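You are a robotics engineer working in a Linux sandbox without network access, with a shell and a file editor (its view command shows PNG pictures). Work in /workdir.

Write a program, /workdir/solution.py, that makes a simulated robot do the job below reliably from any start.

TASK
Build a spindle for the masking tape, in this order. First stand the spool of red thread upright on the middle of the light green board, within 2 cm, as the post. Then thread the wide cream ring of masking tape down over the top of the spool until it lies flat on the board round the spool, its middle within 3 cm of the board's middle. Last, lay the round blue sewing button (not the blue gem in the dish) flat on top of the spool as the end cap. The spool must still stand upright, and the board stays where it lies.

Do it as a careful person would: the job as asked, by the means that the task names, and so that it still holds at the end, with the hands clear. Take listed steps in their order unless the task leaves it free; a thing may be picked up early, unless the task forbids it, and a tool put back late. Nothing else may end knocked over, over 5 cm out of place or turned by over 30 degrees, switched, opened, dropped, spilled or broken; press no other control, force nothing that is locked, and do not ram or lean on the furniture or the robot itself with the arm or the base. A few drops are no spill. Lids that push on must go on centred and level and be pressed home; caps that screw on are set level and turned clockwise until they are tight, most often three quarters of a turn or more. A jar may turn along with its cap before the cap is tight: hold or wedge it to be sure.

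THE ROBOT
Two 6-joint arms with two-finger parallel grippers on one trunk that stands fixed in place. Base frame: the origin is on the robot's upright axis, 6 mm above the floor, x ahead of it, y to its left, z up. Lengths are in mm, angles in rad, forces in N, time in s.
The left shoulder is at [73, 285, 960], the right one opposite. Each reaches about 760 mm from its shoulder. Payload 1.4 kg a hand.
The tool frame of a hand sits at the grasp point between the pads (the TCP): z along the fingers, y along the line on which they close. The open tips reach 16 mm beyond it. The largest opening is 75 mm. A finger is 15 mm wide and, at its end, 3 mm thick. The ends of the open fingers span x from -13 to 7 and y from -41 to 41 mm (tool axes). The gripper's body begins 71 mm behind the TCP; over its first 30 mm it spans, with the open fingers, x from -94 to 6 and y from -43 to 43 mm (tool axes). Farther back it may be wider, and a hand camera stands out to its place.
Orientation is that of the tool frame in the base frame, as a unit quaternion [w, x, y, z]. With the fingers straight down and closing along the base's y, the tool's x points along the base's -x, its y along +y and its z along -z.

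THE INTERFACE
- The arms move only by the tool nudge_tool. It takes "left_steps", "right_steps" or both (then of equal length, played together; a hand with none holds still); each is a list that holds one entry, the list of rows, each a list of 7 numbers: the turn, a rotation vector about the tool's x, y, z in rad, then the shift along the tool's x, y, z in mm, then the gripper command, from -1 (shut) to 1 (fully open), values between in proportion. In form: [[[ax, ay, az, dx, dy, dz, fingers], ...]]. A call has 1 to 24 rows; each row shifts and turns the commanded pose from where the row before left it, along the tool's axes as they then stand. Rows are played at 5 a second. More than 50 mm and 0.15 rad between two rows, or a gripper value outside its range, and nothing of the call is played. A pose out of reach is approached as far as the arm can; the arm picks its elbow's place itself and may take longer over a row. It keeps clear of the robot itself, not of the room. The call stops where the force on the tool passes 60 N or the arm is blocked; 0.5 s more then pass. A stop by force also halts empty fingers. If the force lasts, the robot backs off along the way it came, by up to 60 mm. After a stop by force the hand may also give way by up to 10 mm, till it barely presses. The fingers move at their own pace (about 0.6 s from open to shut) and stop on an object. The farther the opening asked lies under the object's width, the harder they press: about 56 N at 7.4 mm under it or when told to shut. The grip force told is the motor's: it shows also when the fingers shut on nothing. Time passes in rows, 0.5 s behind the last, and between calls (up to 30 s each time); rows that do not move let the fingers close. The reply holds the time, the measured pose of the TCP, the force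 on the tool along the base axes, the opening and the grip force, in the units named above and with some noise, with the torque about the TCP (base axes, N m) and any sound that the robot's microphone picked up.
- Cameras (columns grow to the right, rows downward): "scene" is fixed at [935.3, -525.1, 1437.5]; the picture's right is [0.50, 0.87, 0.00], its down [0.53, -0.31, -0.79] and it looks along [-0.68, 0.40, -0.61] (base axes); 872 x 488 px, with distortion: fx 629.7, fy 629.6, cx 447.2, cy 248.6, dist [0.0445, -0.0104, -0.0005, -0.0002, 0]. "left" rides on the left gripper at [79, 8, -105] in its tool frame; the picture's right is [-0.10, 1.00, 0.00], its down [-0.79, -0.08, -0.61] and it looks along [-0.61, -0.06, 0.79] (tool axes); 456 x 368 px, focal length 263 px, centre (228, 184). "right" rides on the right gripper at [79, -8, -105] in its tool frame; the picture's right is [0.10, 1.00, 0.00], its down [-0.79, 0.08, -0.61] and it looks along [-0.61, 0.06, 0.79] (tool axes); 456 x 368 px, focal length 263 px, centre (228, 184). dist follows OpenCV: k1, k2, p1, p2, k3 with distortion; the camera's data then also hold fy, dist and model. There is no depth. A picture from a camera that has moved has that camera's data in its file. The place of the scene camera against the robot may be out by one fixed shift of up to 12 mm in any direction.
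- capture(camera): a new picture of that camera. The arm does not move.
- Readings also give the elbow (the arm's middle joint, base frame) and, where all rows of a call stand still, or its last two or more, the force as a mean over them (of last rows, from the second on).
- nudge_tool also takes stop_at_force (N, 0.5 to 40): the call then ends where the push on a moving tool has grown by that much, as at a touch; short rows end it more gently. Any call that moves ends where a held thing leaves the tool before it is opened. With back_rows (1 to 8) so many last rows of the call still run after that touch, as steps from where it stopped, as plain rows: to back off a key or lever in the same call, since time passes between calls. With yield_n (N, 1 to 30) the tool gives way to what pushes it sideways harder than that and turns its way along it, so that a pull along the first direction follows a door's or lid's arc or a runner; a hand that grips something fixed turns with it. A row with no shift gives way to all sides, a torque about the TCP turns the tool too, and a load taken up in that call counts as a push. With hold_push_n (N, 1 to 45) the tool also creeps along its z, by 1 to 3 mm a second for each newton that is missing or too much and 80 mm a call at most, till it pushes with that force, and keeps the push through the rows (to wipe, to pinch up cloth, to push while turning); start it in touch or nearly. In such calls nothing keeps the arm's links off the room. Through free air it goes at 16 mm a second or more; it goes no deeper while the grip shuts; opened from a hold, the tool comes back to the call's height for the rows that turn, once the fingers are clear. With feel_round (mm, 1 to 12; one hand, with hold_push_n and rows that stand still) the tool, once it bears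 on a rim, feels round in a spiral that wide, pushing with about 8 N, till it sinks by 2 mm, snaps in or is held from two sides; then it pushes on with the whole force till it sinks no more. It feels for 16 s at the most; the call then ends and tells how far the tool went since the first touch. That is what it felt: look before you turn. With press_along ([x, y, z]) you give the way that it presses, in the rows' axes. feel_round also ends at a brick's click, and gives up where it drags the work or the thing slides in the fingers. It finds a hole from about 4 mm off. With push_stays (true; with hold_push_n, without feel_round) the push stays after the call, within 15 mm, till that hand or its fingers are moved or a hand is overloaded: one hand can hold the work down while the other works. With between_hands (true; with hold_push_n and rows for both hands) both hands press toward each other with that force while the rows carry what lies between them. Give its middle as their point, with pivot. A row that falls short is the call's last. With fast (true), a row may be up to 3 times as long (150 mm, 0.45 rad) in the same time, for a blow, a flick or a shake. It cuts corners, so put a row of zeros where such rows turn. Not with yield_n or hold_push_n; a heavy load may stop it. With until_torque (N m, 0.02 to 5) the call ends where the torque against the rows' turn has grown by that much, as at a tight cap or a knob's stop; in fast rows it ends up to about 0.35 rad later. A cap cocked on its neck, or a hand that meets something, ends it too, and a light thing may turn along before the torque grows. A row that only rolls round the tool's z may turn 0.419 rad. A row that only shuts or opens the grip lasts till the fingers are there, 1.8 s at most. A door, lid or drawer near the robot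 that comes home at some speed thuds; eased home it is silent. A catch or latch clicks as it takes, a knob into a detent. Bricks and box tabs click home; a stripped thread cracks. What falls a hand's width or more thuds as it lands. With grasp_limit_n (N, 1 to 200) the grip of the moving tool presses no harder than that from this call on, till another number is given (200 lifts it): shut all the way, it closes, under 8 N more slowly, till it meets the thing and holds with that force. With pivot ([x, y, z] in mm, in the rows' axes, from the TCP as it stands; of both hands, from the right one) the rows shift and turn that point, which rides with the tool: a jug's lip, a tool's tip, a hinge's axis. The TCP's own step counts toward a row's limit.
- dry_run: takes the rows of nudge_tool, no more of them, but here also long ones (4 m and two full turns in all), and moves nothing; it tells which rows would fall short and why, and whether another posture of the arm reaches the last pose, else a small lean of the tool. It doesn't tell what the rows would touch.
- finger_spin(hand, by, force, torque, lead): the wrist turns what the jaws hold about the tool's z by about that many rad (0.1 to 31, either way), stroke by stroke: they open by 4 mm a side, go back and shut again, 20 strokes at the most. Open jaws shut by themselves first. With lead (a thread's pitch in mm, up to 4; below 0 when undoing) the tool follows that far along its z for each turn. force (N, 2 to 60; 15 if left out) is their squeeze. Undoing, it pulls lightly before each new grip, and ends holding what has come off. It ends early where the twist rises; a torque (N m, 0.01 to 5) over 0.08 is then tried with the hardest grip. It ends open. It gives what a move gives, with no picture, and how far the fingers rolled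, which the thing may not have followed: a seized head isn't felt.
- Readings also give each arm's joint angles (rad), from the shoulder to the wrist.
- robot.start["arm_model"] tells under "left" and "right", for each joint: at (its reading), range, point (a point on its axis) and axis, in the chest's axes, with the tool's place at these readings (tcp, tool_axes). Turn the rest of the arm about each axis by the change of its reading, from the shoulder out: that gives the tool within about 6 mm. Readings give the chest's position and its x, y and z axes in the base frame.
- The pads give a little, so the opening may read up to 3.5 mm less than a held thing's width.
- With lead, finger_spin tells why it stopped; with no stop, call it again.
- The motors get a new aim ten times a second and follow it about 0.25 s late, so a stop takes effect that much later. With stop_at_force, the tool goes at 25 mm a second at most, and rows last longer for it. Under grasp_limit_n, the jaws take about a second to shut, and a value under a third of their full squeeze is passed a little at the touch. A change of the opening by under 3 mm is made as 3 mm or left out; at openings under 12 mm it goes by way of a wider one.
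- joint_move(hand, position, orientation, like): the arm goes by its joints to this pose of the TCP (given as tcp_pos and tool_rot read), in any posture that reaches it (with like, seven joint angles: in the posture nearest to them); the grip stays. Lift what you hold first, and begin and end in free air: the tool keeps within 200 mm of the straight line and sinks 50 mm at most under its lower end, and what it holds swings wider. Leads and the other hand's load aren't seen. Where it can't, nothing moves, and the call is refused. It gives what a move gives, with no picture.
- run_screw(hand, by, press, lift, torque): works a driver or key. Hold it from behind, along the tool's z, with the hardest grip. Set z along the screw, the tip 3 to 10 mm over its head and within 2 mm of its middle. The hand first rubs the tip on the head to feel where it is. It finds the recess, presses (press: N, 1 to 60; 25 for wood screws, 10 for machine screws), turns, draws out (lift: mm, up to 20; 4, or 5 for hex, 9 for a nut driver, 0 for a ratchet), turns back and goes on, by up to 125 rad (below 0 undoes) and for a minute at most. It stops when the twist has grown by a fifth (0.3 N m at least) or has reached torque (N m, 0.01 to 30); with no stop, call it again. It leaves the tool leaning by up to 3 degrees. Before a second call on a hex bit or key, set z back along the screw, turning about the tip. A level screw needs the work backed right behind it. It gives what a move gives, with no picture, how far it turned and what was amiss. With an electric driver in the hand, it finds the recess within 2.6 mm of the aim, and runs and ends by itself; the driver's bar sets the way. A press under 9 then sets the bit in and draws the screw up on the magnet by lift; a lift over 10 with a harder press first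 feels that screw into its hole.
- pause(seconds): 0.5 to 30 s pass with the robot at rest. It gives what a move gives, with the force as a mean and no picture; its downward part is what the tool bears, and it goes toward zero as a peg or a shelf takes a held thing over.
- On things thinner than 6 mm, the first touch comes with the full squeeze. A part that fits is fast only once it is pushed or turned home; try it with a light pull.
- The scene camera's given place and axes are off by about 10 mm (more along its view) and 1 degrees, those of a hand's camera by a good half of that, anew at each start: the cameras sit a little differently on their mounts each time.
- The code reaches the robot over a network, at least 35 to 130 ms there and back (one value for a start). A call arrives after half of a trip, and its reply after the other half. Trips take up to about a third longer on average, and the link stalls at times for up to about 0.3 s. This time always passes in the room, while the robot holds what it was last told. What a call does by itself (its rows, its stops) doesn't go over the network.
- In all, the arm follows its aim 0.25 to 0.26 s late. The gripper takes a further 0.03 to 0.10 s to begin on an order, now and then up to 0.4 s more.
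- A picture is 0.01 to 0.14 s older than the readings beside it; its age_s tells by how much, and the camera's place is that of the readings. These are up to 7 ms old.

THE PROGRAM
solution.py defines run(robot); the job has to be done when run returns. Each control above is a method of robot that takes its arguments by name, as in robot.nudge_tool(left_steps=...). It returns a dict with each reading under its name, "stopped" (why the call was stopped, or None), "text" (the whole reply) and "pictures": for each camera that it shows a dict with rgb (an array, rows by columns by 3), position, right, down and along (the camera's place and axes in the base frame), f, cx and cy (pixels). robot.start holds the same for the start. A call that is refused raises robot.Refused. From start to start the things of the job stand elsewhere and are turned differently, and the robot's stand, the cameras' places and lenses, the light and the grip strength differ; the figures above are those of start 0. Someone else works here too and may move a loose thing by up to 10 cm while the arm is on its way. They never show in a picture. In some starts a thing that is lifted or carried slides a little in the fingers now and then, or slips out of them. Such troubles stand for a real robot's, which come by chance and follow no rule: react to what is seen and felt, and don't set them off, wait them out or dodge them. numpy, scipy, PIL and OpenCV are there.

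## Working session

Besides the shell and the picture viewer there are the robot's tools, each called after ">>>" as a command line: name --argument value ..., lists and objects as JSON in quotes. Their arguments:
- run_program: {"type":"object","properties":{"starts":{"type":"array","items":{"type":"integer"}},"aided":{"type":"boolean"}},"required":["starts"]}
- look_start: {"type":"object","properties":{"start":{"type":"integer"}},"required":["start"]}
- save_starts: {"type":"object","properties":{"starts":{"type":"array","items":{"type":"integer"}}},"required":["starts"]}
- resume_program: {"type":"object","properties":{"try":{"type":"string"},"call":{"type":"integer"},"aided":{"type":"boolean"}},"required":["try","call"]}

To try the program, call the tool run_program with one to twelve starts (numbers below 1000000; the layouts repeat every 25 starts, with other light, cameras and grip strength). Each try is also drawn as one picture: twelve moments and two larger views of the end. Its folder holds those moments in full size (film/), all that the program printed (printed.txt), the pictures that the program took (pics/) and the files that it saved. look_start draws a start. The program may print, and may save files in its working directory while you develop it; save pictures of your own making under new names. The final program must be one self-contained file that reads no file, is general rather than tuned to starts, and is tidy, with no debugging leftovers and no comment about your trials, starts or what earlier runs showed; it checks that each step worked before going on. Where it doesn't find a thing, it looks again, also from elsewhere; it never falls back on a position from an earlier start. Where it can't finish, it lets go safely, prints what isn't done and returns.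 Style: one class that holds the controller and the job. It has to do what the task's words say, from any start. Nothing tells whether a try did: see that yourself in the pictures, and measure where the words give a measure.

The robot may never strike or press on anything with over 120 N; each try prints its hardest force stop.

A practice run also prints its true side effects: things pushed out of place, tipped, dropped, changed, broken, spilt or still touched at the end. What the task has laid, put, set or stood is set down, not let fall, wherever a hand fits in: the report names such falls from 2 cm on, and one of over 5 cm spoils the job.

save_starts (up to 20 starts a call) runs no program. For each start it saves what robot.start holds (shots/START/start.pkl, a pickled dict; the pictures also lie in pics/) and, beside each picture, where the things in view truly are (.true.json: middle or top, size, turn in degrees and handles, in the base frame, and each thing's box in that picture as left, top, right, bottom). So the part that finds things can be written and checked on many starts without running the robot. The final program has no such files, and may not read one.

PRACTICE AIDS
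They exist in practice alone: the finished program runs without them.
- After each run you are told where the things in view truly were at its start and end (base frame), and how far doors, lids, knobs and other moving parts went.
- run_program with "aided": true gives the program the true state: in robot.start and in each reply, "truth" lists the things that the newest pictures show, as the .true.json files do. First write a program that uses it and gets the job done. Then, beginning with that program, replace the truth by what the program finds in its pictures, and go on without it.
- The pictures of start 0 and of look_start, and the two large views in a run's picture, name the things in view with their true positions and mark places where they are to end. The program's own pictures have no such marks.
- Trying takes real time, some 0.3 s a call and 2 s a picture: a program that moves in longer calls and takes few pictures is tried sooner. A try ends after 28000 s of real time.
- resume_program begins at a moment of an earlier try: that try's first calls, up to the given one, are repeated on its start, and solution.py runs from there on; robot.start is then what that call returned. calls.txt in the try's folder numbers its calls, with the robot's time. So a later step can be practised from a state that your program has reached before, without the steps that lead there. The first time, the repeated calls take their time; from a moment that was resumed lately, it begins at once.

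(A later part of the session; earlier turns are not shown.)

```bash
cd /workdir; cat dev/part_job.py; cat dev/debug.py
```

```text
    # ------------------------------------------------------------------ knowing where things are

    def floor(self, position):
        """The point on the board or the table under a position."""
        board = self.things["board"]
        on_board = np.all(abs((position - board.position) @ board.rot)[:2] < BOARD_HALF)
        return np.r_[position[:2], self.table + HEIGHT["board"] * on_board]

    def sight(self, view, kind, near=None, within=40.0):
        """Looks for a thing, anywhere or near a place, and notes where it is."""
        if near is None:
            places = [self.floor(place) for place in self.guesses(view, kind, self.table)]
        else:
            places = [near] + [place if apart(place, near) < 25 else self.floor(place)
                               for place in self.guesses(view, kind, near[2]) if apart(place, near) < within]
        refuted = [] if view.arm else self.refuted[kind]
        fits = [self.fit(view, kind, place, LEVEL, np.array([30, 30, 2.5, 0, 0, 0])) for place in places
                if min(apart(place, arm.points[0]) for arm in self.arms) < FARTHEST
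                and all(apart(place, wrong) > 25 for wrong in refuted)]
        fits = [seen for seen in fits if seen and seen.score > 0.6 and seen.share > 0.4]
        if not fits:
            return None
        self.things[kind] = max(fits, key=lambda seen: seen.share)
        return self.things[kind]

    def scene_views(self):
        """The scene camera's view as it is, and then with the arms drawn back to two places."""
        yield self.look()
        for outward in (0.0, 0.9):
            for arm in self.arms:
                self.park(arm, outward)
            yield self.look()

    def survey(self):
        """Finds the board, and with it the table, and notes the other things that the same view shows."""
        for view in self.scene_views():
            board = self.find_board(view)
            if board:
                break
        else:
            raise RuntimeError("the green board is nowhere to be seen")
        if self.table is None:
            self.white["scene"], self.table = view.grey, board.position[2]
        board.position = self.cast(view, self.project(view, board.position), self.table)
        board.rot = turn_onto(board.rot[:, 2], UP) @ board.rot
        self.things["board"] = board
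        for kind in RADIUS.keys() - self.things.keys():
            self.sight(view, kind)

    def search(self, kind):
        """Looks for a thing with the scene camera, and then over the table with the hand cameras."""
        if any(self.sight(view, kind) for view in self.scene_views()):
            return
        middle = self.floor(self.things["board"].position)
        for arm in self.arms:
            self.calibrate(arm)
            inward = -np.sign(arm.points[0][1])
            targets = [middle] + [self.floor(arm.points[0] + turn(UP * inward * bearing) @ [radius, 0, 0])
                                  for radius, bearings in ((470, (0.5, 0.05, -0.4)), (650, (-0.3, 0.1, 0.5)))
                                  for bearing in bearings]
            if any(self.sight(self.view_from(arm, target, 300), kind) for target in targets):
                return
        raise RuntimeError(f"the {kind} is nowhere to be seen")

    def calibrate(self, arm):
        """Learns the arm's errors from views of the board, unless they are known."""
        for _ in range(3):
            if arm.calibrated:
                return
            board, sightings, tips, misfit = self.things["board"], [], [], np.inf
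            self.set_opening(arm, FULL_OPENING)
            for distance, twist, lean in CALIBRATION_VIEWS:
                view = self.view_from(arm, board.position, distance, twist, lean)
                self.white.setdefault(arm.name, view.grey)
                seen = self.fit(view, "board", board.position, board.rot, np.repeat([40, 0.1], 3), span=48)
                tips += filter(None, [self.fingertips(view)])
                if seen and seen.score > 0.7 and seen.share > 0.3:
                    sightings.append((view, seen))
                    arm.errors, misfit = self.solve_errors(arm, sightings, tips, board)
            arm.calibrated = len(sightings) >= 3 and len(tips) > 0 and misfit < 100
            if not arm.calibrated:
                arm.errors = np.zeros_like(arm.errors)
                self.park(arm)
                self.survey()
            arm.low[ELBOW] = STRAIGHT_ELBOW + 0.15 + max(-0.05, -arm.errors[ELBOW])
        if not arm.calibrated:
            raise RuntimeError(f"the {arm.name} hand's camera does not find the board")

    def board_stays(self, view):
        """Whether a hand camera's view shows the board where it is thought to lie."""
        board = self.things["board"]
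        seen = self.fit(view, "board", board.position, board.rot, np.array([10, 10, 3, 0.02, 0.02, 0.05]), span=24)
        return bool(seen and seen.score > 0.5 and apart(seen.position, board.position) < 9)

    def inspect(self, arm, kinds):
        """Looks at the board's middle, if need be from several sides, and notes which of the things are there."""
        for kind in kinds:
            self.things.pop(kind, None)
        for twist in (0.0, 0.6, -0.6):
            view = self.view_from(arm, self.goal("spool") + 20 * UP, 230, twist, lean=0.1)
            if twist == 0 and not self.board_stays(view):
                self.park(arm)
                self.survey()
            for kind in kinds:
                if kind not in self.things and (kind == "spool" or "spool" in self.things):
                    self.sight(view, kind, self.goal(kind))
                if kind not in self.things:
                    self.sight(view, kind, self.goal("spool"), within=130)
            if all(kind in self.things for kind in kinds):
                return

    # ------------------------------------------------------------------ picking and placing

    @staticmethod
    def hold(kind, pitch, side):
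        """Where a thing's underside is in the tool frame when it is gripped; a ring hangs to one side."""
        up = np.array([-np.sin(pitch), 0.0, -np.cos(pitch)])
        if kind == "spool":
            return np.array([0.0, 0.0, 6.0]) - 27 * up
        if kind == "tape":
            return np.array([-3.0, side * (RADIUS[kind] + HOLE_RADIUS) / 2, -3.0]) - HEIGHT[kind] * up
        inward = np.array([np.cos(pitch), 0.0, -np.sin(pitch)])
        return TIP + np.interp(pitch, [0, 0.2, 0.7], [-5.0, -3.5, -0.5]) * inward

    def stance(self, arm, kind, place, pitch, side):
        """A tool pose, in reach and with room for the hand, that holds a thing at place; or None."""
        hold = self.hold(kind, pitch, side)
        for twist in TWISTS:
            rot = self.attitude(arm, place - self.attitude(arm, place, pitch, twist) @ hold, pitch, twist)
            position = place - rot @ hold
            if ((position + rot @ CAMERA)[2] - CAMERA_RADIUS < place[2] + 8
                    or not all(self.reaches(arm, position + height * UP, rot) for height in (0, 20))):
                return None
            if self.headroom(arm, position, rot, LETTING_GO[kind], margin=2, ignore=kind) > -1:
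                return position, rot
        return None

    def plan(self, kind, place, goal):
        """The arm, the least pitch and the side that serve to take a thing from place to goal; or None."""
        for pitch in PITCHES:
            for arm in self.arms:
                side = np.sign(self.bearing(arm, place) - self.bearing(arm, goal)) or 1.0
                if all(self.stance(arm, kind, end, pitch, side) for end in (place, goal)):
                    return arm, pitch, side
        return None

    def sight_again(self, arm, kind, allowed):
        """Looks at a thing with the hand's camera. Raises InterruptedError if it has gone or been moved."""
        expected = self.things.pop(kind).position
        seen = self.sight(self.look(arm), kind, expected, within=140)
        if not seen:
            self.refuted[kind].append(expected)
        if not seen or apart(seen.position, expected) > allowed:
            raise InterruptedError(f"the {kind} is not where it was")
        return seen.position

    def pick(self, arm, kind, pitch, side):
        """Closes in on a thing, looking at it on the way and last of all between the fingers, and lifts it."""
        place, hold = self.things[kind].position, self.hold(kind, pitch, side)
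        self.rise(arm, 90)
        self.set_opening(arm, OPENING[kind])
        for back, allowed in ((120, 50), (50, 12)):
            stance = self.stance(arm, kind, place, pitch, side)
            if not stance:
                raise InterruptedError(f"the {kind} needs another grip")
            position, rot = stance
            self.travel(arm, position - back * rot[:, 2], rot, clearance=10, pace=30 if back > 50 else 12)
            place = self.sight_again(arm, kind, allowed)
        gap = 6.0 if kind == "button" else 0.0
        self.move(arm, place - rot @ hold - 30 * rot[:, 2] + gap * UP, rot, tolerance=4)
        for _ in range(4):
            self.move(arm, place - rot @ hold + gap * UP, rot, tolerance=2)
            if gap:
                self.lower(arm, gap)
            position, axes = self.tool(arm)
            if gap:
                self.things[kind].position[2] = (position + axes @ hold)[2]
            place = self.sight_again(arm, kind, 12)
            off = (place - position - axes @ hold) * [1, 1, not gap]
            if abs(off @ axes[:, 1]) < 5 and np.linalg.norm(off @ axes[:, ::2]) < (2.2 if gap else 4):
                break
        if not -6 < self.grip(arm, SQUEEZE[kind]) - WIDTH[kind] < 8:
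            raise InterruptedError(f"the fingers missed the {kind}")
        inside = (self.things.pop(kind).position - position) @ axes
        arm.held = SimpleNamespace(kind=kind, position=np.r_[inside[0], hold[1], inside[2]], rot=axes.T,
                                   pitch=pitch, side=side, origin=place)
        threaded = "spool" in self.things and apart(self.things["spool"].position, place) < HOLE_RADIUS
        self.move(arm, position + (HEIGHT["spool"] + 12 if threaded else CARRY) * UP, axes)
        self.check_held(arm)

    def check_held(self, arm):
        """Sees how the thing sits in the fingers now, and returns the view."""
        view, held = self.look(arm), arm.held
        position, rot = self.tool(arm)
        seen = self.fit(view, held.kind, position + rot @ held.position, rot @ held.rot, PLAY[held.kind], 16, rot)
        if seen and seen.score > 0.5:
            held.position, held.rot = (seen.position - position) @ rot, rot.T @ seen.rot
        return view

    def carrying(self, arm, place):
        """The tool pose that has the held thing level, with its underside at place."""
        held = arm.held
        rot = self.attitude(arm, place - self.attitude(arm, place, held.pitch) @ held.position, held.pitch)
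        levelling = turn_vector(turn_onto(rot @ held.rot[:, 2], UP))
        rot = turn(np.clip(levelling, -0.12, 0.12)) @ rot
        return place - rot @ held.position, rot

    def carry(self, arm, place):
        self.travel(arm, *self.carrying(arm, place), clearance=10, pace=18)
        return self.check_held(arm)

    def set_down(self, arm, place):
        """Lowers the held thing straight down until it bears on place, and lets go."""
        self.move(arm, *self.carrying(arm, place + 9 * UP), tolerance=3)
        self.check_held(arm)
        self.settle(arm, *self.carrying(arm, place + 9 * UP), tolerance=3)
        self.lower(arm, 9)
        self.nudge(arm, 6 * UP)
        self.let_go(arm, place)

    def let_go(self, arm, place):
        kind, arm.held = arm.held.kind, None
        self.things[kind] = SimpleNamespace(position=place, rot=LEVEL)
        self.set_opening(arm, LETTING_GO[kind])
        position, rot = self.tool(arm)
        self.move(arm, position - 45 * rot[:, 2] + 8 * UP, rot)

    def put_aside(self, arm, place):
        self.carry(arm, place + CARRY * UP)
        self.set_down(arm, place)

    def stand_spool(self, arm):
        if not self.board_stays(self.carry(arm, self.goal("spool") + (CARRY - 4) * UP)):
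            board = self.things["board"].position
            self.carry(arm, arm.held.origin + CARRY * UP)
            raise InterruptedError("the board is not where it was")
        self.set_down(arm, self.goal("spool"))

    def thread_tape(self, arm):
        spool, base = self.things["spool"].position, arm.points[0]
        beside = base + turn(UP * arm.held.side * 115 / apart(spool, base)) @ (spool - base)
        view = self.carry(arm, beside + (CARRY - 4) * UP)
        if not self.sight(view, "spool", spool, within=12):
            del self.things["spool"]
            raise InterruptedError("the spool is not where it was")
        # Off centre, the ring leaves more room for the finger inside it.
        place = self.goal("tape") - 5 * arm.held.side * self.tool(arm)[1][:, 1] * [1, 1, 0]
        self.carry(arm, place + (HEIGHT["spool"] + 10) * UP)
        self.settle(arm, *self.carrying(arm, place + (HEIGHT["spool"] + 8) * UP), tolerance=4)
        self.set_down(arm, place)

    def lay_button(self, arm):
        view = self.carry(arm, self.goal("button") + 12 * UP)
        for gap in (6.0, 1.5, 1.5, 1.5, 1.5, None):
            if not self.sight(view, "spool", self.things["spool"].position, within=12):
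                del self.things["spool"]
                raise InterruptedError("the spool is not where it was")
            position, rot = self.tool(arm)
            off = position + rot @ arm.held.position - self.goal("button")
            if np.hypot(*off[:2]) < 3.5 and off[2] < 3.5:
                break
            if gap is None:
                raise InterruptedError("the button does not come to rest over the spool")
            self.move(arm, *self.carrying(arm, self.goal("button") + gap * UP), tolerance=1.6, pace=4)
            view = self.check_held(arm)
        self.let_go(arm, self.goal("button"))

    # ------------------------------------------------------------------ the job

    def goal(self, kind):
        if kind == "spool":
            return self.floor(self.things["board"].position)
        spool = self.things["spool"].position
        return spool + HEIGHT["spool"] * UP if kind == "button" else spool

    def in_place(self, kind):
        if kind not in self.things or "spool" not in self.things:
            return False
        position, goal = self.things[kind].position, self.goal(kind)
        return apart(position, goal) < ALLOWED[kind] and abs(position[2] - goal[2]) < 10

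    def spare_places(self, kind):
        """Free places on the board's ends where a thing can wait."""
        board = self.things["board"]
        offsets = [(93, 0)] if kind == "tape" else [(115, 45), (115, -45)]
        places = [self.floor(board.position + board.rot @ [end * x, y, 0]) for end in (-1, 1) for x, y in offsets]
        return [place for place in places
                if all(apart(place, self.things[other].position) > RADIUS[kind] + RADIUS[other] + 5
                       for other in RADIUS.keys() & self.things.keys() - {kind})]

    def transfer(self, kind, aside=False):
        """One attempt to bring a thing to its goal, or aside; by way of the other arm if neither reaches both."""
        if kind not in self.things:
            self.search(kind)
        place = self.things[kind].position
        plan, spare = None if aside else self.plan(kind, place, self.goal(kind)), None
        for option in self.spare_places(kind):
            if not plan and (aside or self.plan(kind, option, self.goal(kind))):
                plan, spare = self.plan(kind, place, option), option
        if not plan:
            raise RuntimeError(f"the {kind} is out of reach")
        arm, pitch, side = plan
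        placed = [other for other in RADIUS if other != kind and self.in_place(other)]
        if not arm.calibrated:
            self.calibrate(arm)
            if placed:
                self.inspect(arm, placed)
            return
        for other in self.arms:
            if other is not arm:
                self.park(other)
        self.pick(arm, kind, pitch, side)
        if spare is not None:
            self.put_aside(arm, spare)
            return
        {"spool": self.stand_spool, "tape": self.thread_tape, "button": self.lay_button}[kind](arm)
        self.inspect(arm, placed + [kind])

    def free_hands(self):
        """Puts back what a hand still holds, and draws empty fingers away from the table."""
        for arm in self.arms:
            if arm.held:
                self.put_aside(arm, arm.held.origin)
            elif self.tool(arm)[0][2] < self.table + 100:
                self.set_opening(arm, max(self.width(arm) + 6, 30) if self.width(arm) < 68 else FULL_OPENING)
                self.rise(arm, 110)

    def run(self):
        trouble = None
        try:
            for _ in range(ATTEMPTS):
                try:
                    self.free_hands() if self.table else self.survey()
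                    kind = next((kind for kind in RADIUS if not self.in_place(kind)), None)
                    if not kind:
                        break
                    self.transfer(kind)
                except InterruptedError as setback:
                    print("Trying again:", setback)
        except RuntimeError as error:
            trouble = error
        for arm in self.arms:
            self.park(arm)
        missing = [kind for kind in RADIUS if not self.in_place(kind)]
        print(f"Not done: {', '.join(missing)} ({trouble or 'too many attempts'})" if missing else "The spindle is built.")


def run(robot):
    Spindle(robot).run()


# ======== development wrapper
import pickle as _pk, functools as _ft, time as _time
_LOG=open('trace.txt','w'); _D=[0]; _N=[0]; _TR=[None]; _VIEWS=[]
_NAME={'spool':'thread spool','board':'small green backdrop board','tape':'masking tape','button':'button'}
def _fmt(v):
    if isinstance(v,SimpleNamespace):
        if hasattr(v,'axes'): return v.name
        if hasattr(v,'focal'): return 'view%s'%getattr(v,'n','')
        return '<%s tilt %.1f%s>'%(_fmt(v.position),np.degrees(np.arccos(min(1,v.rot[2,2]))),' s%.2f/%.2f'%(v.score,v.share) if hasattr(v,'score') else '')
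    if isinstance(v,np.ndarray):
        if v.shape==(3,3): return 'R(p%.1f)'%np.degrees(np.arccos(min(1,abs(v[2,2]))))
        return '['+' '.join('%.1f'%x if abs(v).max()>3 else '%.3f'%x for x in v.ravel()[:18])+']'
    if isinstance(v,(tuple,list)): return '('+', '.join(_fmt(x) for x in v[:6])+')'
    if isinstance(v,float): return '%.2f'%v
    if isinstance(v,dict): return '{}'
    return str(v)
def _say(*a): print('  '*_D[0]+' '.join(map(str,a)),file=_LOG,flush=True)
class _Robot:
    def __init__(s,r): s.r=r; s.start=r.start; s.Refused=r.Refused; _TR[0]=r.start.get('truth')
    def __getattr__(s,n):
        def f(**k):
            _N[0]+=1; r=getattr(s.r,n)(**k)
            if r.get('truth') is not None: _TR[0]=r['truth']
            if r.get('stopped') or 'reach' in r['text'] or 'sound' in r['text']:
                _say('!!',_N[0],r.get('stopped'),[l for l in r['text'].split('\n') if not l.startswith(('left_','right_','chest','t:','truth'))])
            return r
        return f
def _wrap(name):
    f=getattr(Spindle,name)
    @_ft.wraps(f)
    def g(self,*a,**k):
        big=name in _BIG; n0=_N[0]
        head='%s(%s)'%(name,', '.join([_fmt(x) for x in a]+['%s=%s'%(x,_fmt(y)) for x,y in k.items()]))
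        if big: _say('#%d t%.0f'%(n0,self.reading['t']),head)
        _D[0]+=1
        try: r=f(self,*a,**k)
        except Exception as e:
            if not hasattr(e,'said'): e.said=1; _say('XX #%d'%_N[0],name,repr(e))
            raise
        finally: _D[0]-=1
        x=''
        if name in('move','settle','travel','go_through'):
            x='calls %d err %s'%(_N[0]-n0,_fmt(self.tool(a[0])[0]-a[1])) if name!='go_through' else ''
        if name=='lower': x='calls %d at %s F %s'%(_N[0]-n0,_fmt(self.tool(a[0])[0]),self.reading[a[0].name+'_force'])
        if name=='look':
            r.n=_N[0]; head='look'
            if _TR[0]:
                b=[t for t in self.robot.start['truth'] if t['name']==_NAME['board']][0]
                off=(self.things['board'].position if 'board' in self.things else 0)-(np.array(b['centre'])-[0,0,2]) if not hasattr(self,'_off') else self._off
                if 'board' in self.things: self._off=off
                x=' '.join('%s%s t%s'%(k,_fmt(np.array(t['centre'])+off-UP*HEIGHT[k]/2),t['tilt']) for k in RADIUS for t in _TR[0] if t['name']==_NAME[k])
            _VIEWS.append(dict(n=r.n,arm=r.arm and r.arm.name,eye=r.eye,rot=r.rot,table=self.table,things=dict(self.things),white=dict(self.white),tool=r.arm and self.tool(r.arm),held=r.arm and r.arm.held and SimpleNamespace(**vars(r.arm.held))))
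        if name=='check_held' and a[0].held:
            p,R=self.tool(a[0]); h=a[0].held; x='tool %s world %s w %.1f'%(_fmt(h.position),_fmt(SimpleNamespace(position=p+R@h.position,rot=R@h.rot)),self.reading[a[0].name+'_grip_width'])
        if name=='solve_errors': head=name; r_='%s misfit %.1f n %d tips %d'%(np.round(np.r_[np.degrees(r[0][:9]),r[0][9:15]],1).tolist(),r[1],len(a[1]),len(a[2]))
        else: r_=_fmt(r)
        if name=='fit':
            _VIEWS[-1].setdefault('fits',[]).append((a[1],r))
            if a[1] in RADIUS and a[4][3]==0 and (not r or r.score>.6 or r.score<.35): return r
            head='fit '+a[1]
        if big and r is None or name=='settle' and _D[0]>3 or name=='let_go': return r
        _say('=' if big else '#%d'%_N[0],name if big else head,'->',r_,x)
        return r
    setattr(Spindle,name,g)
_BIG=('transfer','pick','place','calibrate','inspect','search','locate','stand_spool','thread_tape','lay_button','put_aside','free_hands','stand_up')
for _n in _BIG+('plan','look','fit','sight','move','settle','travel','lower','grip','check_held','solve_errors','let_go','board_stays'):
    if hasattr(Spindle,_n): _wrap(_n)
def run(robot):
    t0=_time.time()
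    try:
        if 'HACK' in globals(): HACK(_Robot(robot))
        else: Spindle(_Robot(robot)).run()
    finally:
        _pk.dump(_VIEWS,open('views.pkl','wb')); print('calls',_N[0],'real %.0f'%(_time.time()-t0))
```

```bash
cd /workdir; ls runs/008_start3; cut -c1-210 runs/008_start3/trace.txt | head -150
```

```text
calls.txt
film
film.png
pics
printed.txt
solution.py
trace.txt
views.pkl
#1 look -> view1 spool[87.0 -256.0 0.5] t0 tape[-31.0 -329.0 0.5] t0 button[-65.0 261.0 0.3] t0
#1 fit board -> <[593.2 31.1 805.6] tilt 1.5 s0.95/0.95> 
#1 sight(view1, spool) -> <[672.7 -220.2 805.0] tilt 0.0 s0.87/0.87> 
#1 sight(view1, tape) -> <[552.9 -289.3 804.6] tilt 0.0 s0.92/0.92> 
#1 sight(view1, button) -> <[531.2 294.3 805.2] tilt 0.0 s1.00/1.00> 
#1 t0 transfer(spool)
  #1 plan(spool, [672.7 -220.2 805.0], [593.2 31.1 809.6]) -> (right, 0.66, -1.00) 
  #1 t0 calibrate(right)
    #3 travel(left, [299.9 300.0 974.1], R(p2.9), pace=40) -> None calls 1 err [-0.302 1.714 1.390]
    #4 travel(right, [442.9 -52.2 992.3], R(p27.7), pace=40) -> None calls 1 err [0.873 1.027 -2.427]
    #5 look -> view5 spool[680.2 -224.9 806.1] t0 tape[562.2 -297.9 806.1] t0 button[528.2 292.1 805.9] t0
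    #5 fit board -> <[587.9 39.4 787.6] tilt 2.3 s0.98/0.75> 
    #5 solve_errors -> [-0.9, 0.2, -2.2, 3.7, 0.2, -2.2, 0.0, -0.1, 0.0, 11.1, 3.3, 13.1, -2.4, 4.0, -1.6] misfit 3.2 n 1 tips 1 
    #6 travel(right, [532.3 -59.2 955.0], R(p24.0), pace=40) -> None calls 1 err [-0.071 -1.707 -0.066]
    #7 look -> view7 spool[680.2 -224.9 806.1] t0 tape[562.2 -297.9 806.1] t0 button[528.2 292.1 805.9] t0
    #7 fit board -> <[592.3 28.2 804.8] tilt 0.3 s0.98/0.54> 
    #7 solve_errors -> [-0.4, -1.2, -1.1, 3.8, 0.2, -2.1, 0.1, 0.1, 0.3, 17.6, 3.2, 9.6, -1.4, 4.8, -1.1] misfit 3.4 n 2 tips 2 
    #8 travel(right, [421.2 21.4 949.1], R(p36.3), pace=40) -> None calls 1 err [-1.735 -1.036 -1.792]
    #9 look -> view9 spool[680.2 -224.9 806.1] t0 tape[562.2 -297.9 806.1] t0 button[528.2 292.1 805.9] t0
    #9 fit board -> <[596.5 33.2 808.0] tilt 0.8 s0.98/0.93> 
    #9 solve_errors -> [-1.1, -0.3, -1.0, 2.1, -0.6, -3.0, 0.6, 1.1, 0.6, 12.3, 3.5, 23.0, -1.2, 6.0, -1.1] misfit 5.1 n 3 tips 3 
    #10 travel(right, [467.9 -36.7 907.6], R(p42.9), pace=40) -> None calls 1 err [0.811 -0.838 1.047]
    #11 look -> view11 spool[680.2 -224.9 806.1] t0 tape[562.2 -297.9 806.1] t0 button[528.2 292.1 805.9] t0
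    #11 fit board -> <[594.4 30.2 805.2] tilt 0.2 s0.98/0.77> 
    #11 solve_errors -> [-0.9, -1.1, 0.2, 1.6, -0.5, -2.9, 0.9, 0.6, 0.6, 14.0, 3.5, 23.6, -1.5, 6.2, -1.3] misfit 6.4 n 4 tips 4 
    #12 travel(right, [533.2 3.9 913.9], R(p24.0), pace=40) -> None calls 1 err [-0.871 -1.505 -2.461]
    #13 look -> view13 spool[680.2 -224.9 806.1] t0 tape[562.2 -297.9 806.1] t0 button[528.2 292.1 805.9] t0
    #13 fit board -> <[592.9 30.4 805.1] tilt 0.1 s1.00/0.56> 
    #13 solve_errors -> [-0.7, -0.8, 0.4, 1.5, -0.5, -2.8, 0.6, 0.4, 0.7, 14.5, 3.0, 23.5, -1.5, 6.2, -1.3] misfit 5.4 n 5 tips 5 
#13 t18 free_hands()
#13 t18 transfer(spool)
  #13 plan(spool, [672.7 -220.2 805.0], [593.2 31.1 809.6]) -> (right, 0.56, -1.00) 
  #13 t18 pick(right, spool, 0.56, -1.00)
    #15 travel(right, [606.5 -228.8 938.9], R(p32.0), clearance=10, pace=30) -> None calls 1 err [-0.815 0.751 -1.861]
    #16 look -> view16 spool[680.2 -224.9 806.1] t0 tape[562.2 -297.9 806.1] t0 button[528.2 292.1 805.9] t0
    #16 sight(view16, spool, [672.7 -220.2 805.0], within=140) -> <[674.2 -225.2 807.8] tilt 0.0 s0.92/0.92> 
    #17 travel(right, [644.8 -228.8 882.3], R(p32.0), clearance=10, pace=12) -> None calls 1 err [2.391 1.364 1.133]
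    #18 look -> view18 spool[680.2 -224.9 806.1] t0 tape[562.2 -297.9 806.1] t0 button[528.2 292.1 805.9] t0
    #18 sight(view18, spool, [674.2 -225.2 807.8], within=140) -> <[672.9 -226.4 807.7] tilt 0.0 s0.94/0.94> 
      #19 settle(right, [654.0 -228.7 865.2], R(p32.0), 4) -> True calls 0 err [1.018 -0.193 0.238]
    #19 move(right, [654.0 -228.7 865.2], R(p32.0), tolerance=4) -> True calls 1 err [1.018 -0.193 0.238]
      #20 settle(right, [669.7 -226.8 839.8], R(p32.0), 2) -> True calls 0 err [-0.681 0.219 -0.064]
    #20 move(right, [669.7 -226.8 839.8], R(p32.0), tolerance=2) -> True calls 1 err [-0.681 0.219 -0.064]
    #21 look -> view21 spool[680.2 -224.9 806.1] t0 tape[562.2 -297.9 806.1] t0 button[528.2 292.1 805.9] t0
    #21 sight(view21, spool, [672.9 -226.4 807.7], within=140) -> <[672.0 -225.6 806.9] tilt 0.0 s0.95/0.95> 
    #22 grip(right, 22.00) -> 26.80 
    #23 move(right, [669.1 -226.6 869.7], R(p31.6)) -> True calls 1 err [-0.197 -0.358 0.901]
      #24 look -> view24 spool[679.2 -225.9 836.1] t1 tape[562.2 -297.9 806.1] t0 button[528.2 292.1 805.9] t0
      #24 fit spool -> <[672.1 -226.6 838.5] tilt 2.2 s0.98/0.62> 
    #24 check_held(right) -> view24 tool [14.0 0.0 29.1] world <[672.1 -226.6 838.5] tilt 2.2> w 26.8
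  #24 t34 stand_spool(right)
    #25 travel(right, [589.4 28.8 867.6], R(p33.7), clearance=10, pace=18) -> None calls 1 err [1.0 3.6 6.0]
      #26 look -> view26 spool[598.2 34.1 840.1] t2 tape[562.2 -297.9 806.1] t0 button[528.2 292.1 805.9] t0
      #26 fit spool -> <[596.7 36.4 841.9] tilt 9.2 s1.00/0.73> 
    #26 check_held(right) -> view26 tool [11.8 -0.0 30.3] world <[596.7 36.4 841.9] tilt 9.2> w 26.8
      #26 fit board -> <[591.4 32.6 805.0] tilt 0.1 s1.00/0.28> 
    #26 board_stays(view26) -> True 
      #28 settle(right, [591.4 29.7 851.0], R(p25.3), 3) -> True calls 1 err [-1.102 -2.400 -2.129]
    #28 move(right, [591.4 29.7 851.0], R(p25.3), tolerance=3) -> True calls 2 err [-1.102 -2.400 -2.129]
      #29 look -> view29 spool[591.2 31.1 810.1] t2 tape[562.2 -297.9 806.1] t0 button[528.2 292.1 805.9] t0
      #29 fit spool -> <[594.7 30.2 816.9] tilt 5.4 s1.00/0.72> 
    #29 check_held(right) -> view29 tool [11.7 -0.1 30.2] world <[594.7 30.2 816.9] tilt 5.4> w 26.8
    #30 settle(right, [591.3 29.7 850.9], R(p25.2), tolerance=3) -> True calls 1 err [-4.2 -1.0 -3.6]
      #31 move(right, [587.1 28.6 836.3], R(p30.5), pace=4) -> True calls 1 err [3.6 3.8 9.3]
    #34 lower(right, 9) -> None calls 4 at [594.0 34.7 843.9] F [8.8, 5.7, 4.6]
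      #37 move(right, [567.1 17.6 883.2], R(p30.8)) -> True calls 1 err [-1.6 -1.8 -3.2]
  #37 t52 inspect(right, (spool))
    #38 move(right, [562.2 13.7 895.6], R(p30.2), pace=15) -> True calls 1 err [-0.9 -0.4 -4.1]
    #39 travel(right, [535.0 5.0 916.5], R(p31.7), pace=40) -> None calls 1 err [0.369 -0.324 1.526]
    #40 look -> view40 spool[598.2 36.1 810.1] t0 tape[562.2 -297.9 806.1] t0 button[528.2 292.1 805.9] t0
      #40 fit board -> <[591.7 33.5 805.6] tilt 0.1 s1.00/0.53> 
    #40 board_stays(view40) -> True 
    #40 sight(view40, spool, [593.2 31.1 809.6]) -> <[593.6 36.9 813.4] tilt 0.0 s0.92/0.92> 
#40 t55 free_hands()
#40 t55 transfer(tape)
  #40 plan(tape, [552.9 -289.3 804.6], [593.6 36.9 813.4]) -> (right, 0.59, -1.00) 
  #40 t55 pick(right, tape, 0.59, -1.00)
    #42 travel(right, [480.1 -251.1 924.9], R(p34.0), clearance=10, pace=30) -> None calls 1 err [0.396 0.168 1.154]
    #43 look -> view43 spool[598.2 36.1 810.1] t0 tape[562.2 -297.9 806.1] t0 button[528.2 292.1 805.9] t0
    #43 sight(view43, tape, [552.9 -289.3 804.6], within=140) -> <[552.8 -298.7 806.9] tilt 0.0 s0.98/0.95> 
    #44 travel(right, [519.7 -255.3 869.2], R(p34.0), clearance=10, pace=12) -> None calls 1 err [-0.805 0.028 -0.666]
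    #45 look -> view45 spool[598.2 36.1 810.1] t0 tape[562.2 -297.9 806.1] t0 button[528.2 292.1 805.9] t0
    #45 sight(view45, tape, [552.8 -298.7 806.9], within=140) -> <[554.1 -297.9 806.7] tilt 0.0 s0.98/0.87> 
      #46 settle(right, [532.1 -253.4 852.4], R(p34.0), 4) -> True calls 0 err [-0.591 0.368 -1.272]
    #46 move(right, [532.1 -253.4 852.4], R(p34.0), tolerance=4) -> True calls 1 err [-0.591 0.368 -1.272]
      #47 settle(right, [548.8 -251.8 827.5], R(p34.0), 2) -> True calls 0 err [0.562 0.448 0.564]
    #47 move(right, [548.8 -251.8 827.5], R(p34.0), tolerance=2) -> True calls 1 err [0.562 0.448 0.564]
    #48 look -> view48 spool[598.2 36.1 810.1] t0 tape[562.2 -297.9 806.1] t0 button[528.2 292.1 805.9] t0
    #48 sight(view48, tape, [554.1 -297.9 806.7], within=140) -> <[554.3 -295.2 806.2] tilt 0.0 s0.96/0.66> 
    #49 grip(right, 35.00) -> 18.00 
    #50 move(right, [549.3 -251.4 858.1], R(p33.8)) -> True calls 1 err [-5.1 -0.6 -6.9]
      #51 look -> view51 spool[598.2 36.1 810.1] t0 tape[557.2 -299.9 827.1] t2 button[528.2 292.1 805.9] t0
      #51 fit tape -> <[549.0 -297.3 828.3] tilt 2.6 s0.95/0.75> 
    #51 check_held(right) -> view51 tool [12.0 -45.6 19.5] world <[549.0 -297.3 828.3] tilt 2.6> w 18.0
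  #51 t72 thread_tape(right)
    #52 travel(right, [624.9 -25.2 863.0], R(p34.6), clearance=10, pace=18) -> None calls 1 err [-5.9 -0.5 -6.1]
      #53 look -> view53 spool[598.2 36.1 810.1] t0 tape[644.2 -68.9 831.1] t2 button[528.2 292.1 805.9] t0
      #53 fit tape -> <[639.1 -65.8 832.8] tilt 1.7 s0.93/0.74> 
    #53 check_held(right) -> view53 tool [11.9 -45.5 19.6] world <[639.1 -65.8 832.8] tilt 1.7> w 18.0
    #53 sight(view53, spool, [593.6 36.9 813.4], within=12) -> <[594.3 36.1 813.6] tilt 0.0 s0.91/0.91> 
    #54 travel(right, [564.0 76.1 890.2], R(p34.5), clearance=10, pace=18) -> None calls 1 err [-2.0 -1.4 -4.2]
      #55 look -> view55 spool[598.2 40.1 810.1] t0 tape[589.2 38.1 857.1] t1 button[528.2 292.1 805.9] t0
      #55 fit tape -> <[590.0 39.1 862.3] tilt 0.9 s0.93/0.73> 
    #55 check_held(right) -> view55 tool [11.9 -45.6 19.6] world <[590.0 39.1 862.3] tilt 0.9> w 18.0
    #55 settle(right, [564.0 76.0 888.3], R(p34.4), tolerance=4) -> True calls 0 err [-1.981 -1.400 -2.277]
      #59 settle(right, [564.0 76.0 846.3], R(p34.4), 3) -> True calls 3 err [1.329 1.100 2.451]
    #59 move(right, [564.0 76.0 846.3], R(p34.4), tolerance=3) -> True calls 4 err [1.329 1.100 2.451]
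      #60 look -> view60 spool[598.2 40.1 810.1] t0 tape[595.2 41.1 822.1] t0 button[528.2 292.1 805.9] t0
      #60 fit tape -> <[593.5 41.7 825.0] tilt 0.1 s0.92/0.72> 
    #60 check_held(right) -> view60 tool [12.0 -45.6 19.6] world <[593.5 41.7 825.0] tilt 0.1> w 18.0
    #60 settle(right, [564.1 76.1 846.3], R(p34.6), tolerance=3) -> True calls 0 err [1.282 1.061 2.394]
      #61 move(right, [565.4 77.1 837.7], R(p34.5), pace=4) -> True calls 1 err [-0.980 -2.172 -1.312]
    #63 lower(right, 9) -> None calls 3 at [566.2 76.0 835.3] F [4.7, 4.3, 0.8]
      #66 move(right, [546.0 60.1 880.8], R(p34.6)) -> True calls 1 err [-0.067 -1.039 -1.867]
  #66 t93 inspect(right, (spool, tape))
    #67 move(right, [542.2 56.2 895.6], R(p34.4), pace=15) -> True calls 1 err [0.798 0.609 -1.114]
    #68 travel(right, [535.0 5.0 916.5], R(p31.7), pace=40) -> None calls 1 err [-0.696 -0.984 -0.851]
    #69 look -> view69 spool[598.2 40.1 810.1] t0 tape[597.2 39.1 810.1] t0 button[528.2 292.1 805.9] t0
      #69 fit board -> <[594.1 30.9 807.2] tilt 0.2 s0.94/0.49> 
    #69 board_stays(view69) -> True 
    #69 sight(view69, spool, [593.2 31.1 809.6]) -> <[594.2 37.2 816.1] tilt 0.0 s0.96/0.96> 
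    #69 sight(view69, tape, [594.2 37.2 816.1]) -> <[595.0 37.9 813.8] tilt 0.0 s0.77/0.76> 
#69 t96 free_hands()
#69 t96 transfer(button)
  #69 plan(button, [531.2 294.3 805.2], [594.2 37.2 859.1]) -> (left, 0.56, 1.00) 
  #69 t96 calibrate(left)
    #71 travel(right, [314.4 -297.0 997.6], R(p2.9), pace=40) -> None calls 1 err [-0.920 0.633 1.098]
    #72 travel(left, [448.6 95.0 1003.4], R(p23.7), pace=40) -> None calls 1 err [-0.750 -1.827 -1.076]
    #73 look -> view73 spool[598.2 40.1 810.1] t0 tape[597.2 39.1 810.1] t0 button[528.2 292.1 805.9] t0
    #73 fit board -> <[585.2 28.8 790.4] tilt 2.5 s0.89/0.89> 
    #73 solve_errors -> [-0.2, 1.0, -3.1, 3.9, 0.8, -2.5, 0.0, -0.1, 0.0, 16.2, -5.9, 17.2, 0.1, -3.1, 2.5] misfit 2.0 n 1 tips 1 
    #74 travel(left, [495.9 19.9 961.9], R(p20.0), pace=40) -> None calls 1 err [1.003 0.754 -0.539]
    #75 look -> view75 spool[598.2 40.1 810.1] t0 tape[597.2 39.1 810.1] t0 button[528.2 292.1 805.9] t0
    #75 fit board -> <[593.2 30.7 804.2] tilt 0.4 s0.93/0.76> 
    #75 solve_errors -> [0.1, 2.4, -4.7, 5.1, 0.8, -2.2, -1.2, -0.0, -0.0, 17.2, -2.4, 12.6, 0.0, -2.9, 2.6] misfit 1.7 n 2 tips 2 
    #76 travel(left, [488.7 154.2 960.4], R(p32.3), pace=40) -> None calls 1 err [-0.719 1.829 -1.934]
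    #77 look -> view77 spool[598.2 40.1 810.1] t0 tape[597.2 39.1 810.1] t0 button[528.2 292.1 805.9] t0
    #77 fit board -> <[599.1 31.4 806.6] tilt 0.4 s0.90/0.90> 
    #77 solve_errors -> [0.5, 0.9, -0.9, 2.0, 0.7, -1.9, -0.5, 0.5, 0.1, 19.1, -0.7, 24.3, 1.0, -3.7, 3.1] misfit 4.5 n 3 tips 3 
    #78 travel(left, [469.7 84.4 917.0], R(p38.9), pace=40) -> None calls 1 err [-0.3 -0.1 3.1]
    #79 look -> view79 spool[598.2 40.1 810.1] t0 tape[597.2 39.1 810.1] t0 button[528.2 292.1 805.9] t0
    #79 fit board -> <[594.7 29.8 806.0] tilt 0.2 s0.88/0.88> 
    #79 solve_errors -> [0.9, 0.1, -0.1, 1.5, 0.6, -1.6, -0.0, 0.7, 0.3, 21.9, 2.5, 25.3, 0.8, -4.4, 3.0] misfit 5.2 n 4 tips 4 
    #80 travel(left, [541.9 47.9 919.7], R(p18.0), pace=40) -> None calls 1 err [-0.192 0.089 -1.574]
    #81 look -> view81 spool[598.2 40.1 810.1] t0 tape[597.2 39.1 810.1] t0 button[528.2 292.1 805.9] t0
    #81 fit board -> <[595.6 31.9 807.0] tilt 0.3 s0.95/0.85> 
    #81 solve_errors -> [1.1, -0.1, -0.9, 1.6, 0.9, -1.3, 0.6, 1.2, 0.1, 20.6, 2.9, 25.9, 1.0, -3.9, 3.1] misfit 6.5 n 5 tips 5 
  #81 t115 inspect(left, (spool, tape))
    #82 travel(left, [541.9 48.0 922.2], R(p25.7), pace=40) -> None calls 1 err [0.064 1.182 -1.169]
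    #83 look -> view83 spool[598.2 40.1 810.1] t0 tape[597.2 39.1 810.1] t0 button[528.2 292.1 805.9] t0
```

```bash
cd /workdir; cut -c1-210 runs/008_start3/trace.txt | sed -n 150,260p; cat runs/008_start3/printed.txt
```

```text
    #83 look -> view83 spool[598.2 40.1 810.1] t0 tape[597.2 39.1 810.1] t0 button[528.2 292.1 805.9] t0
      #83 fit board -> <[594.2 33.1 805.0] tilt 0.1 s0.89/0.45> 
    #83 board_stays(view83) -> True 
    #83 sight(view83, spool, [593.2 31.1 809.6]) -> <[596.0 43.5 812.7] tilt 0.0 s0.97/0.93> 
    #83 sight(view83, tape, [596.0 43.5 812.7]) -> <[595.7 42.5 811.4] tilt 0.0 s0.83/0.83> 
#83 t116 free_hands()
#83 t116 transfer(button)
  #83 plan(button, [531.2 294.3 805.2], [596.0 43.5 855.7]) -> (left, 0.45, 1.00) 
  #83 t116 pick(left, button, 0.45, 1.00)
    #85 travel(left, [475.0 294.9 930.0], R(p26.0), clearance=10, pace=30) -> None calls 1 err [-0.272 -0.405 -0.439]
    #86 look -> view86 spool[598.2 40.1 810.1] t0 tape[597.2 39.1 810.1] t0 button[528.2 292.1 805.9] t0
    #86 sight(view86, button, [531.2 294.3 805.2], within=140) -> <[533.0 296.5 804.9] tilt 0.0 s0.98/0.98> 
    #87 travel(left, [507.5 296.7 866.9], R(p26.0), clearance=10, pace=12) -> None calls 1 err [-0.957 0.052 -1.868]
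    #88 look -> view88 spool[598.2 40.1 810.1] t0 tape[597.2 39.1 810.1] t0 button[528.2 292.1 805.9] t0
    #88 sight(view88, button, [533.0 296.5 804.9], within=140) -> <[532.0 296.9 805.2] tilt 0.0 s0.89/0.89> 
      #89 settle(left, [515.2 297.1 855.2], R(p26.0), 4) -> True calls 0 err [-0.080 0.413 0.819]
    #89 move(left, [515.2 297.1 855.2], R(p26.0), tolerance=4) -> True calls 1 err [-0.080 0.413 0.819]
      #90 settle(left, [528.4 297.0 828.2], R(p26.0), 2) -> True calls 0 err [0.557 -0.572 0.452]
    #90 move(left, [528.4 297.0 828.2], R(p26.0), tolerance=2) -> True calls 1 err [0.557 -0.572 0.452]
      #91 move(left, [528.9 296.4 820.7], R(p26.1), pace=4) -> True calls 1 err [1.480 -0.023 2.796]
    #93 lower(left, 6.00) -> None calls 3 at [530.5 296.4 822.8] F [-1.4, 0.1, 5.2]
    #94 look -> view94 spool[598.2 40.1 810.1] t0 tape[597.2 39.1 810.1] t0 button[528.2 292.1 805.9] t0
    #94 sight(view94, button, [532.0 296.9 805.8], within=140) -> <[528.5 296.4 806.1] tilt 0.0 s0.99/0.99> 
      #98 settle(left, [524.9 296.4 829.1], R(p26.0), 2) -> True calls 3 err [-1.829 0.310 0.218]
    #98 move(left, [524.9 296.4 829.1], R(p26.0), tolerance=2) -> True calls 4 err [-1.829 0.310 0.218]
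      #99 move(left, [523.0 296.7 821.3], R(p25.4), pace=4) -> True calls 1 err [1.333 -0.573 2.686]
    #101 lower(left, 6.00) -> None calls 3 at [524.8 296.1 823.3] F [-0.5, -1.1, 4.9]
    #102 look -> view102 spool[598.2 40.1 810.1] t0 tape[597.2 39.1 810.1] t0 button[528.2 292.1 805.9] t0
    #102 sight(view102, button, [528.5 296.4 806.3], within=140) -> <[529.3 296.0 806.3] tilt 0.0 s0.96/0.96> 
    #103 grip(left, 18.00) -> 20.60 
    #104 move(left, [524.8 296.1 853.3], R(p26.0)) -> True calls 1 err [-0.648 0.343 -1.896]
      #105 look -> view105 spool[598.2 40.1 810.1] t0 tape[597.2 39.1 810.1] t0 button[527.2 293.1 832.9] t1
      #105 fit button -> <[531.2 296.5 833.5] tilt 1.8 s1.00/0.83> 
    #105 check_held(left) -> view105 tool [1.4 0.1 19.3] world <[531.2 296.5 833.5] tilt 1.8> w 20.6
  #105 t144 lay_button(left)
    #106 travel(left, [590.1 46.5 885.9], R(p24.2), clearance=10, pace=18) -> None calls 1 err [-1.074 -0.744 1.387]
      #107 look -> view107 spool[598.2 40.1 810.1] t0 tape[597.2 39.1 810.1] t0 button[595.2 43.1 870.9] t2
      #107 fit button -> <[596.0 42.0 868.4] tilt 1.9 s1.00/0.83> 
    #107 check_held(left) -> view107 tool [0.6 -0.1 20.4] world <[596.0 42.0 868.4] tilt 1.9> w 20.6
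    #107 sight(view107, spool, [596.0 43.5 812.7], within=12) -> <[595.2 40.7 812.0] tilt 0.0 s0.95/0.95> 
      #109 settle(left, [588.5 43.9 880.0], R(p23.1), 1.60) -> True calls 1 err [-0.928 0.561 0.110]
    #109 move(left, [588.5 43.9 880.0], R(p23.1), tolerance=1.60, pace=4) -> True calls 2 err [-0.928 0.561 0.110]
      #110 look -> view110 spool[598.2 40.1 810.1] t0 tape[597.2 39.1 810.1] t0 button[591.2 44.1 860.9] t3
      #110 fit button -> <[594.7 40.9 860.6] tilt 0.8 s1.00/0.80> 
    #110 check_held(left) -> view110 tool [0.2 -0.2 21.1] world <[594.7 40.9 860.6] tilt 0.8> w 20.6
    #110 sight(view110, spool, [595.2 40.7 812.0], within=12) -> <[597.0 38.8 813.7] tilt 0.0 s0.95/0.93> 
      #123 settle(left, [590.0 42.1 877.8], R(p22.2), 1.60) -> False calls 12 err [-5.5 3.1 -9.5]
    #123 move(left, [590.0 42.1 877.8], R(p22.2), tolerance=1.60, pace=4) -> False calls 13 err [-5.5 3.1 -9.5]
      #124 look -> view124 spool[603.2 38.1 810.1] t0 tape[597.2 39.1 810.1] t0 button[585.2 45.1 849.9] t24
      #124 fit button -> <[592.2 41.6 849.9] tilt 26.6 s1.00/0.70> 
    #124 check_held(left) -> view124 tool [-1.3 -0.1 20.3] world <[592.2 41.6 849.9] tilt 26.6> w 20.6
      #124 fit spool -> <[602.9 37.5 802.6] tilt 0.0 s0.44/0.42> 
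    #124 sight(view124, spool, [597.0 38.8 813.7], within=12) -> <[604.4 36.9 814.3] tilt 0.0 s0.68/0.51> 
      #129 settle(left, [597.6 39.1 877.8], R(p17.1), 1.60) -> True calls 4 err [-6.4 3.6 -3.4]
    #129 move(left, [597.6 39.1 877.8], R(p17.1), tolerance=1.60, pace=4) -> True calls 5 err [-6.4 3.6 -3.4]
      #130 look -> view130 spool[606.2 36.1 810.1] t0 tape[597.2 39.1 810.1] t0 button[594.2 42.1 855.9] t26
      #130 fit button -> <[600.1 39.3 856.3] tilt 29.8 s1.00/0.76> 
    #130 check_held(left) -> view130 tool [-1.5 -0.1 20.4] world <[600.1 39.3 856.3] tilt 29.8> w 20.6
    #130 sight(view130, spool, [604.4 36.9 814.3], within=12) -> <[608.2 34.8 813.6] tilt 0.0 s0.76/0.68> 
      #137 settle(left, [601.2 37.2 877.1], R(p17.1), 1.60) -> True calls 6 err [-6.5 3.9 -0.4]
    #137 move(left, [601.2 37.2 877.1], R(p17.1), tolerance=1.60, pace=4) -> True calls 7 err [-6.5 3.9 -0.4]
      #138 look -> view138 spool[606.2 36.1 810.1] t0 tape[597.2 39.1 810.1] t0 button[600.2 39.1 859.9] t27
      #138 fit button -> <[604.3 37.4 858.2] tilt 43.0 s0.90/0.69> 
    #138 check_held(left) -> view138 tool [-1.5 -0.1 21.2] world <[604.3 37.4 858.2] tilt 43.0> w 20.6
    #138 sight(view138, spool, [608.2 34.8 813.6], within=12) -> <[604.8 37.6 814.3] tilt 0.0 s0.95/0.95> 
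      #140 move(left, [577.6 47.8 927.2], R(p25.2)) -> True calls 1 err [-3.1 3.1 -6.5]
  #140 t186 inspect(left, (spool, tape, button))
    #141 travel(left, [541.9 48.0 922.2], R(p25.7), pace=40) -> None calls 1 err [-0.1 -0.4 4.4]
    #142 look -> view142 spool[606.2 36.1 810.1] t0 tape[597.2 39.1 810.1] t0 button[570.2 46.1 818.9] t90
      #142 fit board -> <[593.4 29.4 806.1] tilt 0.1 s0.90/0.46> 
    #142 board_stays(view142) -> True 
    #142 sight(view142, spool, [593.2 31.1 809.6]) -> <[603.3 36.2 814.2] tilt 0.0 s0.97/0.96> 
    #142 sight(view142, tape, [603.3 36.2 814.2]) -> <[594.7 39.0 812.8] tilt 0.0 s0.80/0.80> 
    #142 sight(view142, button, [603.3 36.2 857.2]) -> None 
      #142 fit button -> <[579.0 41.8 809.9] tilt 0.0 s0.38/0.37> 
    #142 sight(view142, button, [593.2 31.1 809.6], within=130) -> None 
    #143 travel(left, [532.0 14.8 916.2], R(p31.7), pace=40) -> None calls 1 err [1.550 -1.112 1.124]
    #144 look -> view144 spool[606.2 36.1 810.1] t0 tape[597.2 39.1 810.1] t0 button[570.2 46.1 818.9] t90
    #144 sight(view144, button, [603.3 36.2 857.2]) -> None 
    #144 sight(view144, button, [593.2 31.1 809.6], within=130) -> None 
    #145 travel(left, [558.8 76.8 920.3], R(p27.7), pace=40) -> None calls 1 err [0.892 -0.674 0.946]
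    #146 look -> view146 spool[606.2 36.1 810.1] t0 tape[597.2 39.1 810.1] t0 button[570.2 46.1 818.9] t90
    #146 sight(view146, button, [603.3 36.2 857.2]) -> None 
    #146 sight(view146, button, [593.2 31.1 809.6], within=130) -> None 
#146 t192 free_hands()
#146 t192 transfer(button)
  #146 t192 search(button)
    #147 look -> view147 spool[606.2 36.1 810.1] t0 tape[597.2 39.1 810.1] t0 button[570.2 46.1 818.9] t90
    #147 sight(view147, button) -> <[564.6 57.7 809.4] tilt 0.0 s0.91/0.88> 
  #147 plan(button, [564.6 57.7 809.4], [603.3 36.2 857.2]) -> None 
  #147 plan(button, [494.0 -42.4 809.6], [603.3 36.2 857.2]) -> (left, 0.49, -1.00) 
  #147 plan(button, [564.6 57.7 809.4], [494.0 -42.4 809.6]) -> None 
  #147 plan(button, [570.2 -90.2 809.6], [603.3 36.2 857.2]) -> (right, 0.63, -1.00) 
  #147 plan(button, [564.6 57.7 809.4], [570.2 -90.2 809.6]) -> None 
  #147 plan(button, [616.1 152.5 809.6], [603.3 36.2 857.2]) -> (left, 0.49, 1.00) 
  #147 plan(button, [564.6 57.7 809.4], [616.1 152.5 809.6]) -> None 
  #147 plan(button, [692.3 104.7 809.6], [603.3 36.2 857.2]) -> (left, 0.66, 1.00) 
  #147 plan(button, [564.6 57.7 809.4], [692.3 104.7 809.6]) -> None 
  XX #147 transfer RuntimeError('the button is out of reach')
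#148 travel(left, [320.5 302.9 1000.0], R(p2.9), pace=40) -> None calls 1 err [-1.971 -0.145 2.833]
Not done: button (the button is out of reach)
calls 148 real 252
```

```bash
cd /workdir; cat dev/show.py; cat dev/t1.py; cat dev/sub.py
```

```text
# show.py rundir [cols] n n n...   -> /tmp/m.png
exec(open('/workdir/dev/t1.py').read())
import glob
from PIL import Image,ImageDraw
S=mk(pickle.load(open('shots/0/start.pkl','rb')))
def load(d,n):
    V=pickle.load(open(d+'/views.pkl','rb')); F=sorted([f for f in glob.glob(d+'/pics/*.png') if '/000_' not in f],key=lambda f:int(f.split('/')[-1].split('_')[0]))
    later=[v for v in V if v['n']>0]; v=[v for v in V if v['n']==n][-1]
    f=F[[w['n'] for w in later].index(n)] if n else d+'/pics/000_scene.png'
    pic=json.load(open(f[:-3]+'json')); pic['rgb']=np.array(Image.open(f).convert('RGB'))
    S.white=v['white']; S.table=v['table']; S.things=dict(v['things'])
    view=S.look([a for a in S.arms if a.name==v['arm']][0] if v['arm'] else None,pic); view.eye,view.rot=v['eye'],v['rot']
    return v,view
if __name__=='__main__':
    cols=int(sys.argv[1]); tiles=[]
    for a in sys.argv[2:]:
        if not a.isdigit(): d=a; continue
        v,view=load(d,int(a)); sc=1 if cols>2 else 2
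        im=cv2.resize(view.rgb.clip(0,255).astype(np.uint8),None,fx=sc,fy=sc,interpolation=cv2.INTER_CUBIC)
        for k,f in v.get('fits',[]):
            if f and f.score>.4: draw(S,view,k,f,im,sc,(255,0,255) if f.score>.6 else (255,255,0))
        im=Image.fromarray(im); im.thumbnail((456*sc,368*sc)); ImageDraw.Draw(im).text((3,3),d[-12:]+' '+a,fill=(255,255,0)); tiles.append(im)
    w,h=456*sc,368*sc; W=Image.new('RGB',(w*cols,h*((len(tiles)+cols-1)//cols)))
    for i,t in enumerate(tiles): W.paste(t,(w*(i%cols),h*(i//cols)))
    W.save('/tmp/m.png')
import sys,pickle,json,types; sys.path.insert(0,'dev')
exec(open('dev/part_head.py').read()+open('dev/part_vision.py').read()+open('dev/part_find.py').read()+open('dev/part_motion.py').read()+open('dev/part_job.py').read())
np.set_printoptions(suppress=True,precision=2,linewidth=220)
def mk(st): return Spindle(types.SimpleNamespace(start=st))
def draw(S,view,kind,f,im=None,sc=2,col=(255,0,255)):
    if im is None: im=cv2.resize(view.rgb.clip(0,255).astype(np.uint8),None,fx=sc,fy=sc,interpolation=cv2.INTER_CUBIC)
    pts,n=S.outline(view,kind,f.position,f.rot); px=(S.project(view,f.position+pts@f.rot.T)+.5)*sc
    for u,v in px.astype(int):
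        if 0<=u<im.shape[1] and 0<=v<im.shape[0]: im[v,u]=col
    return im
def sub(p,*pairs):
    p='/workdir/dev/part_%s.py'%p; s=open(p).read()
    for a,b in zip(pairs[::2],pairs[1::2]):
        assert s.count(a)==1,(s.count(a),a)
        s=s.replace(a,b)
    open(p,'w').write(s)
```

```bash
cd /workdir; python dev/show.py 2 runs/008_start3 26 110 124 142
```

```text
(no output)
```

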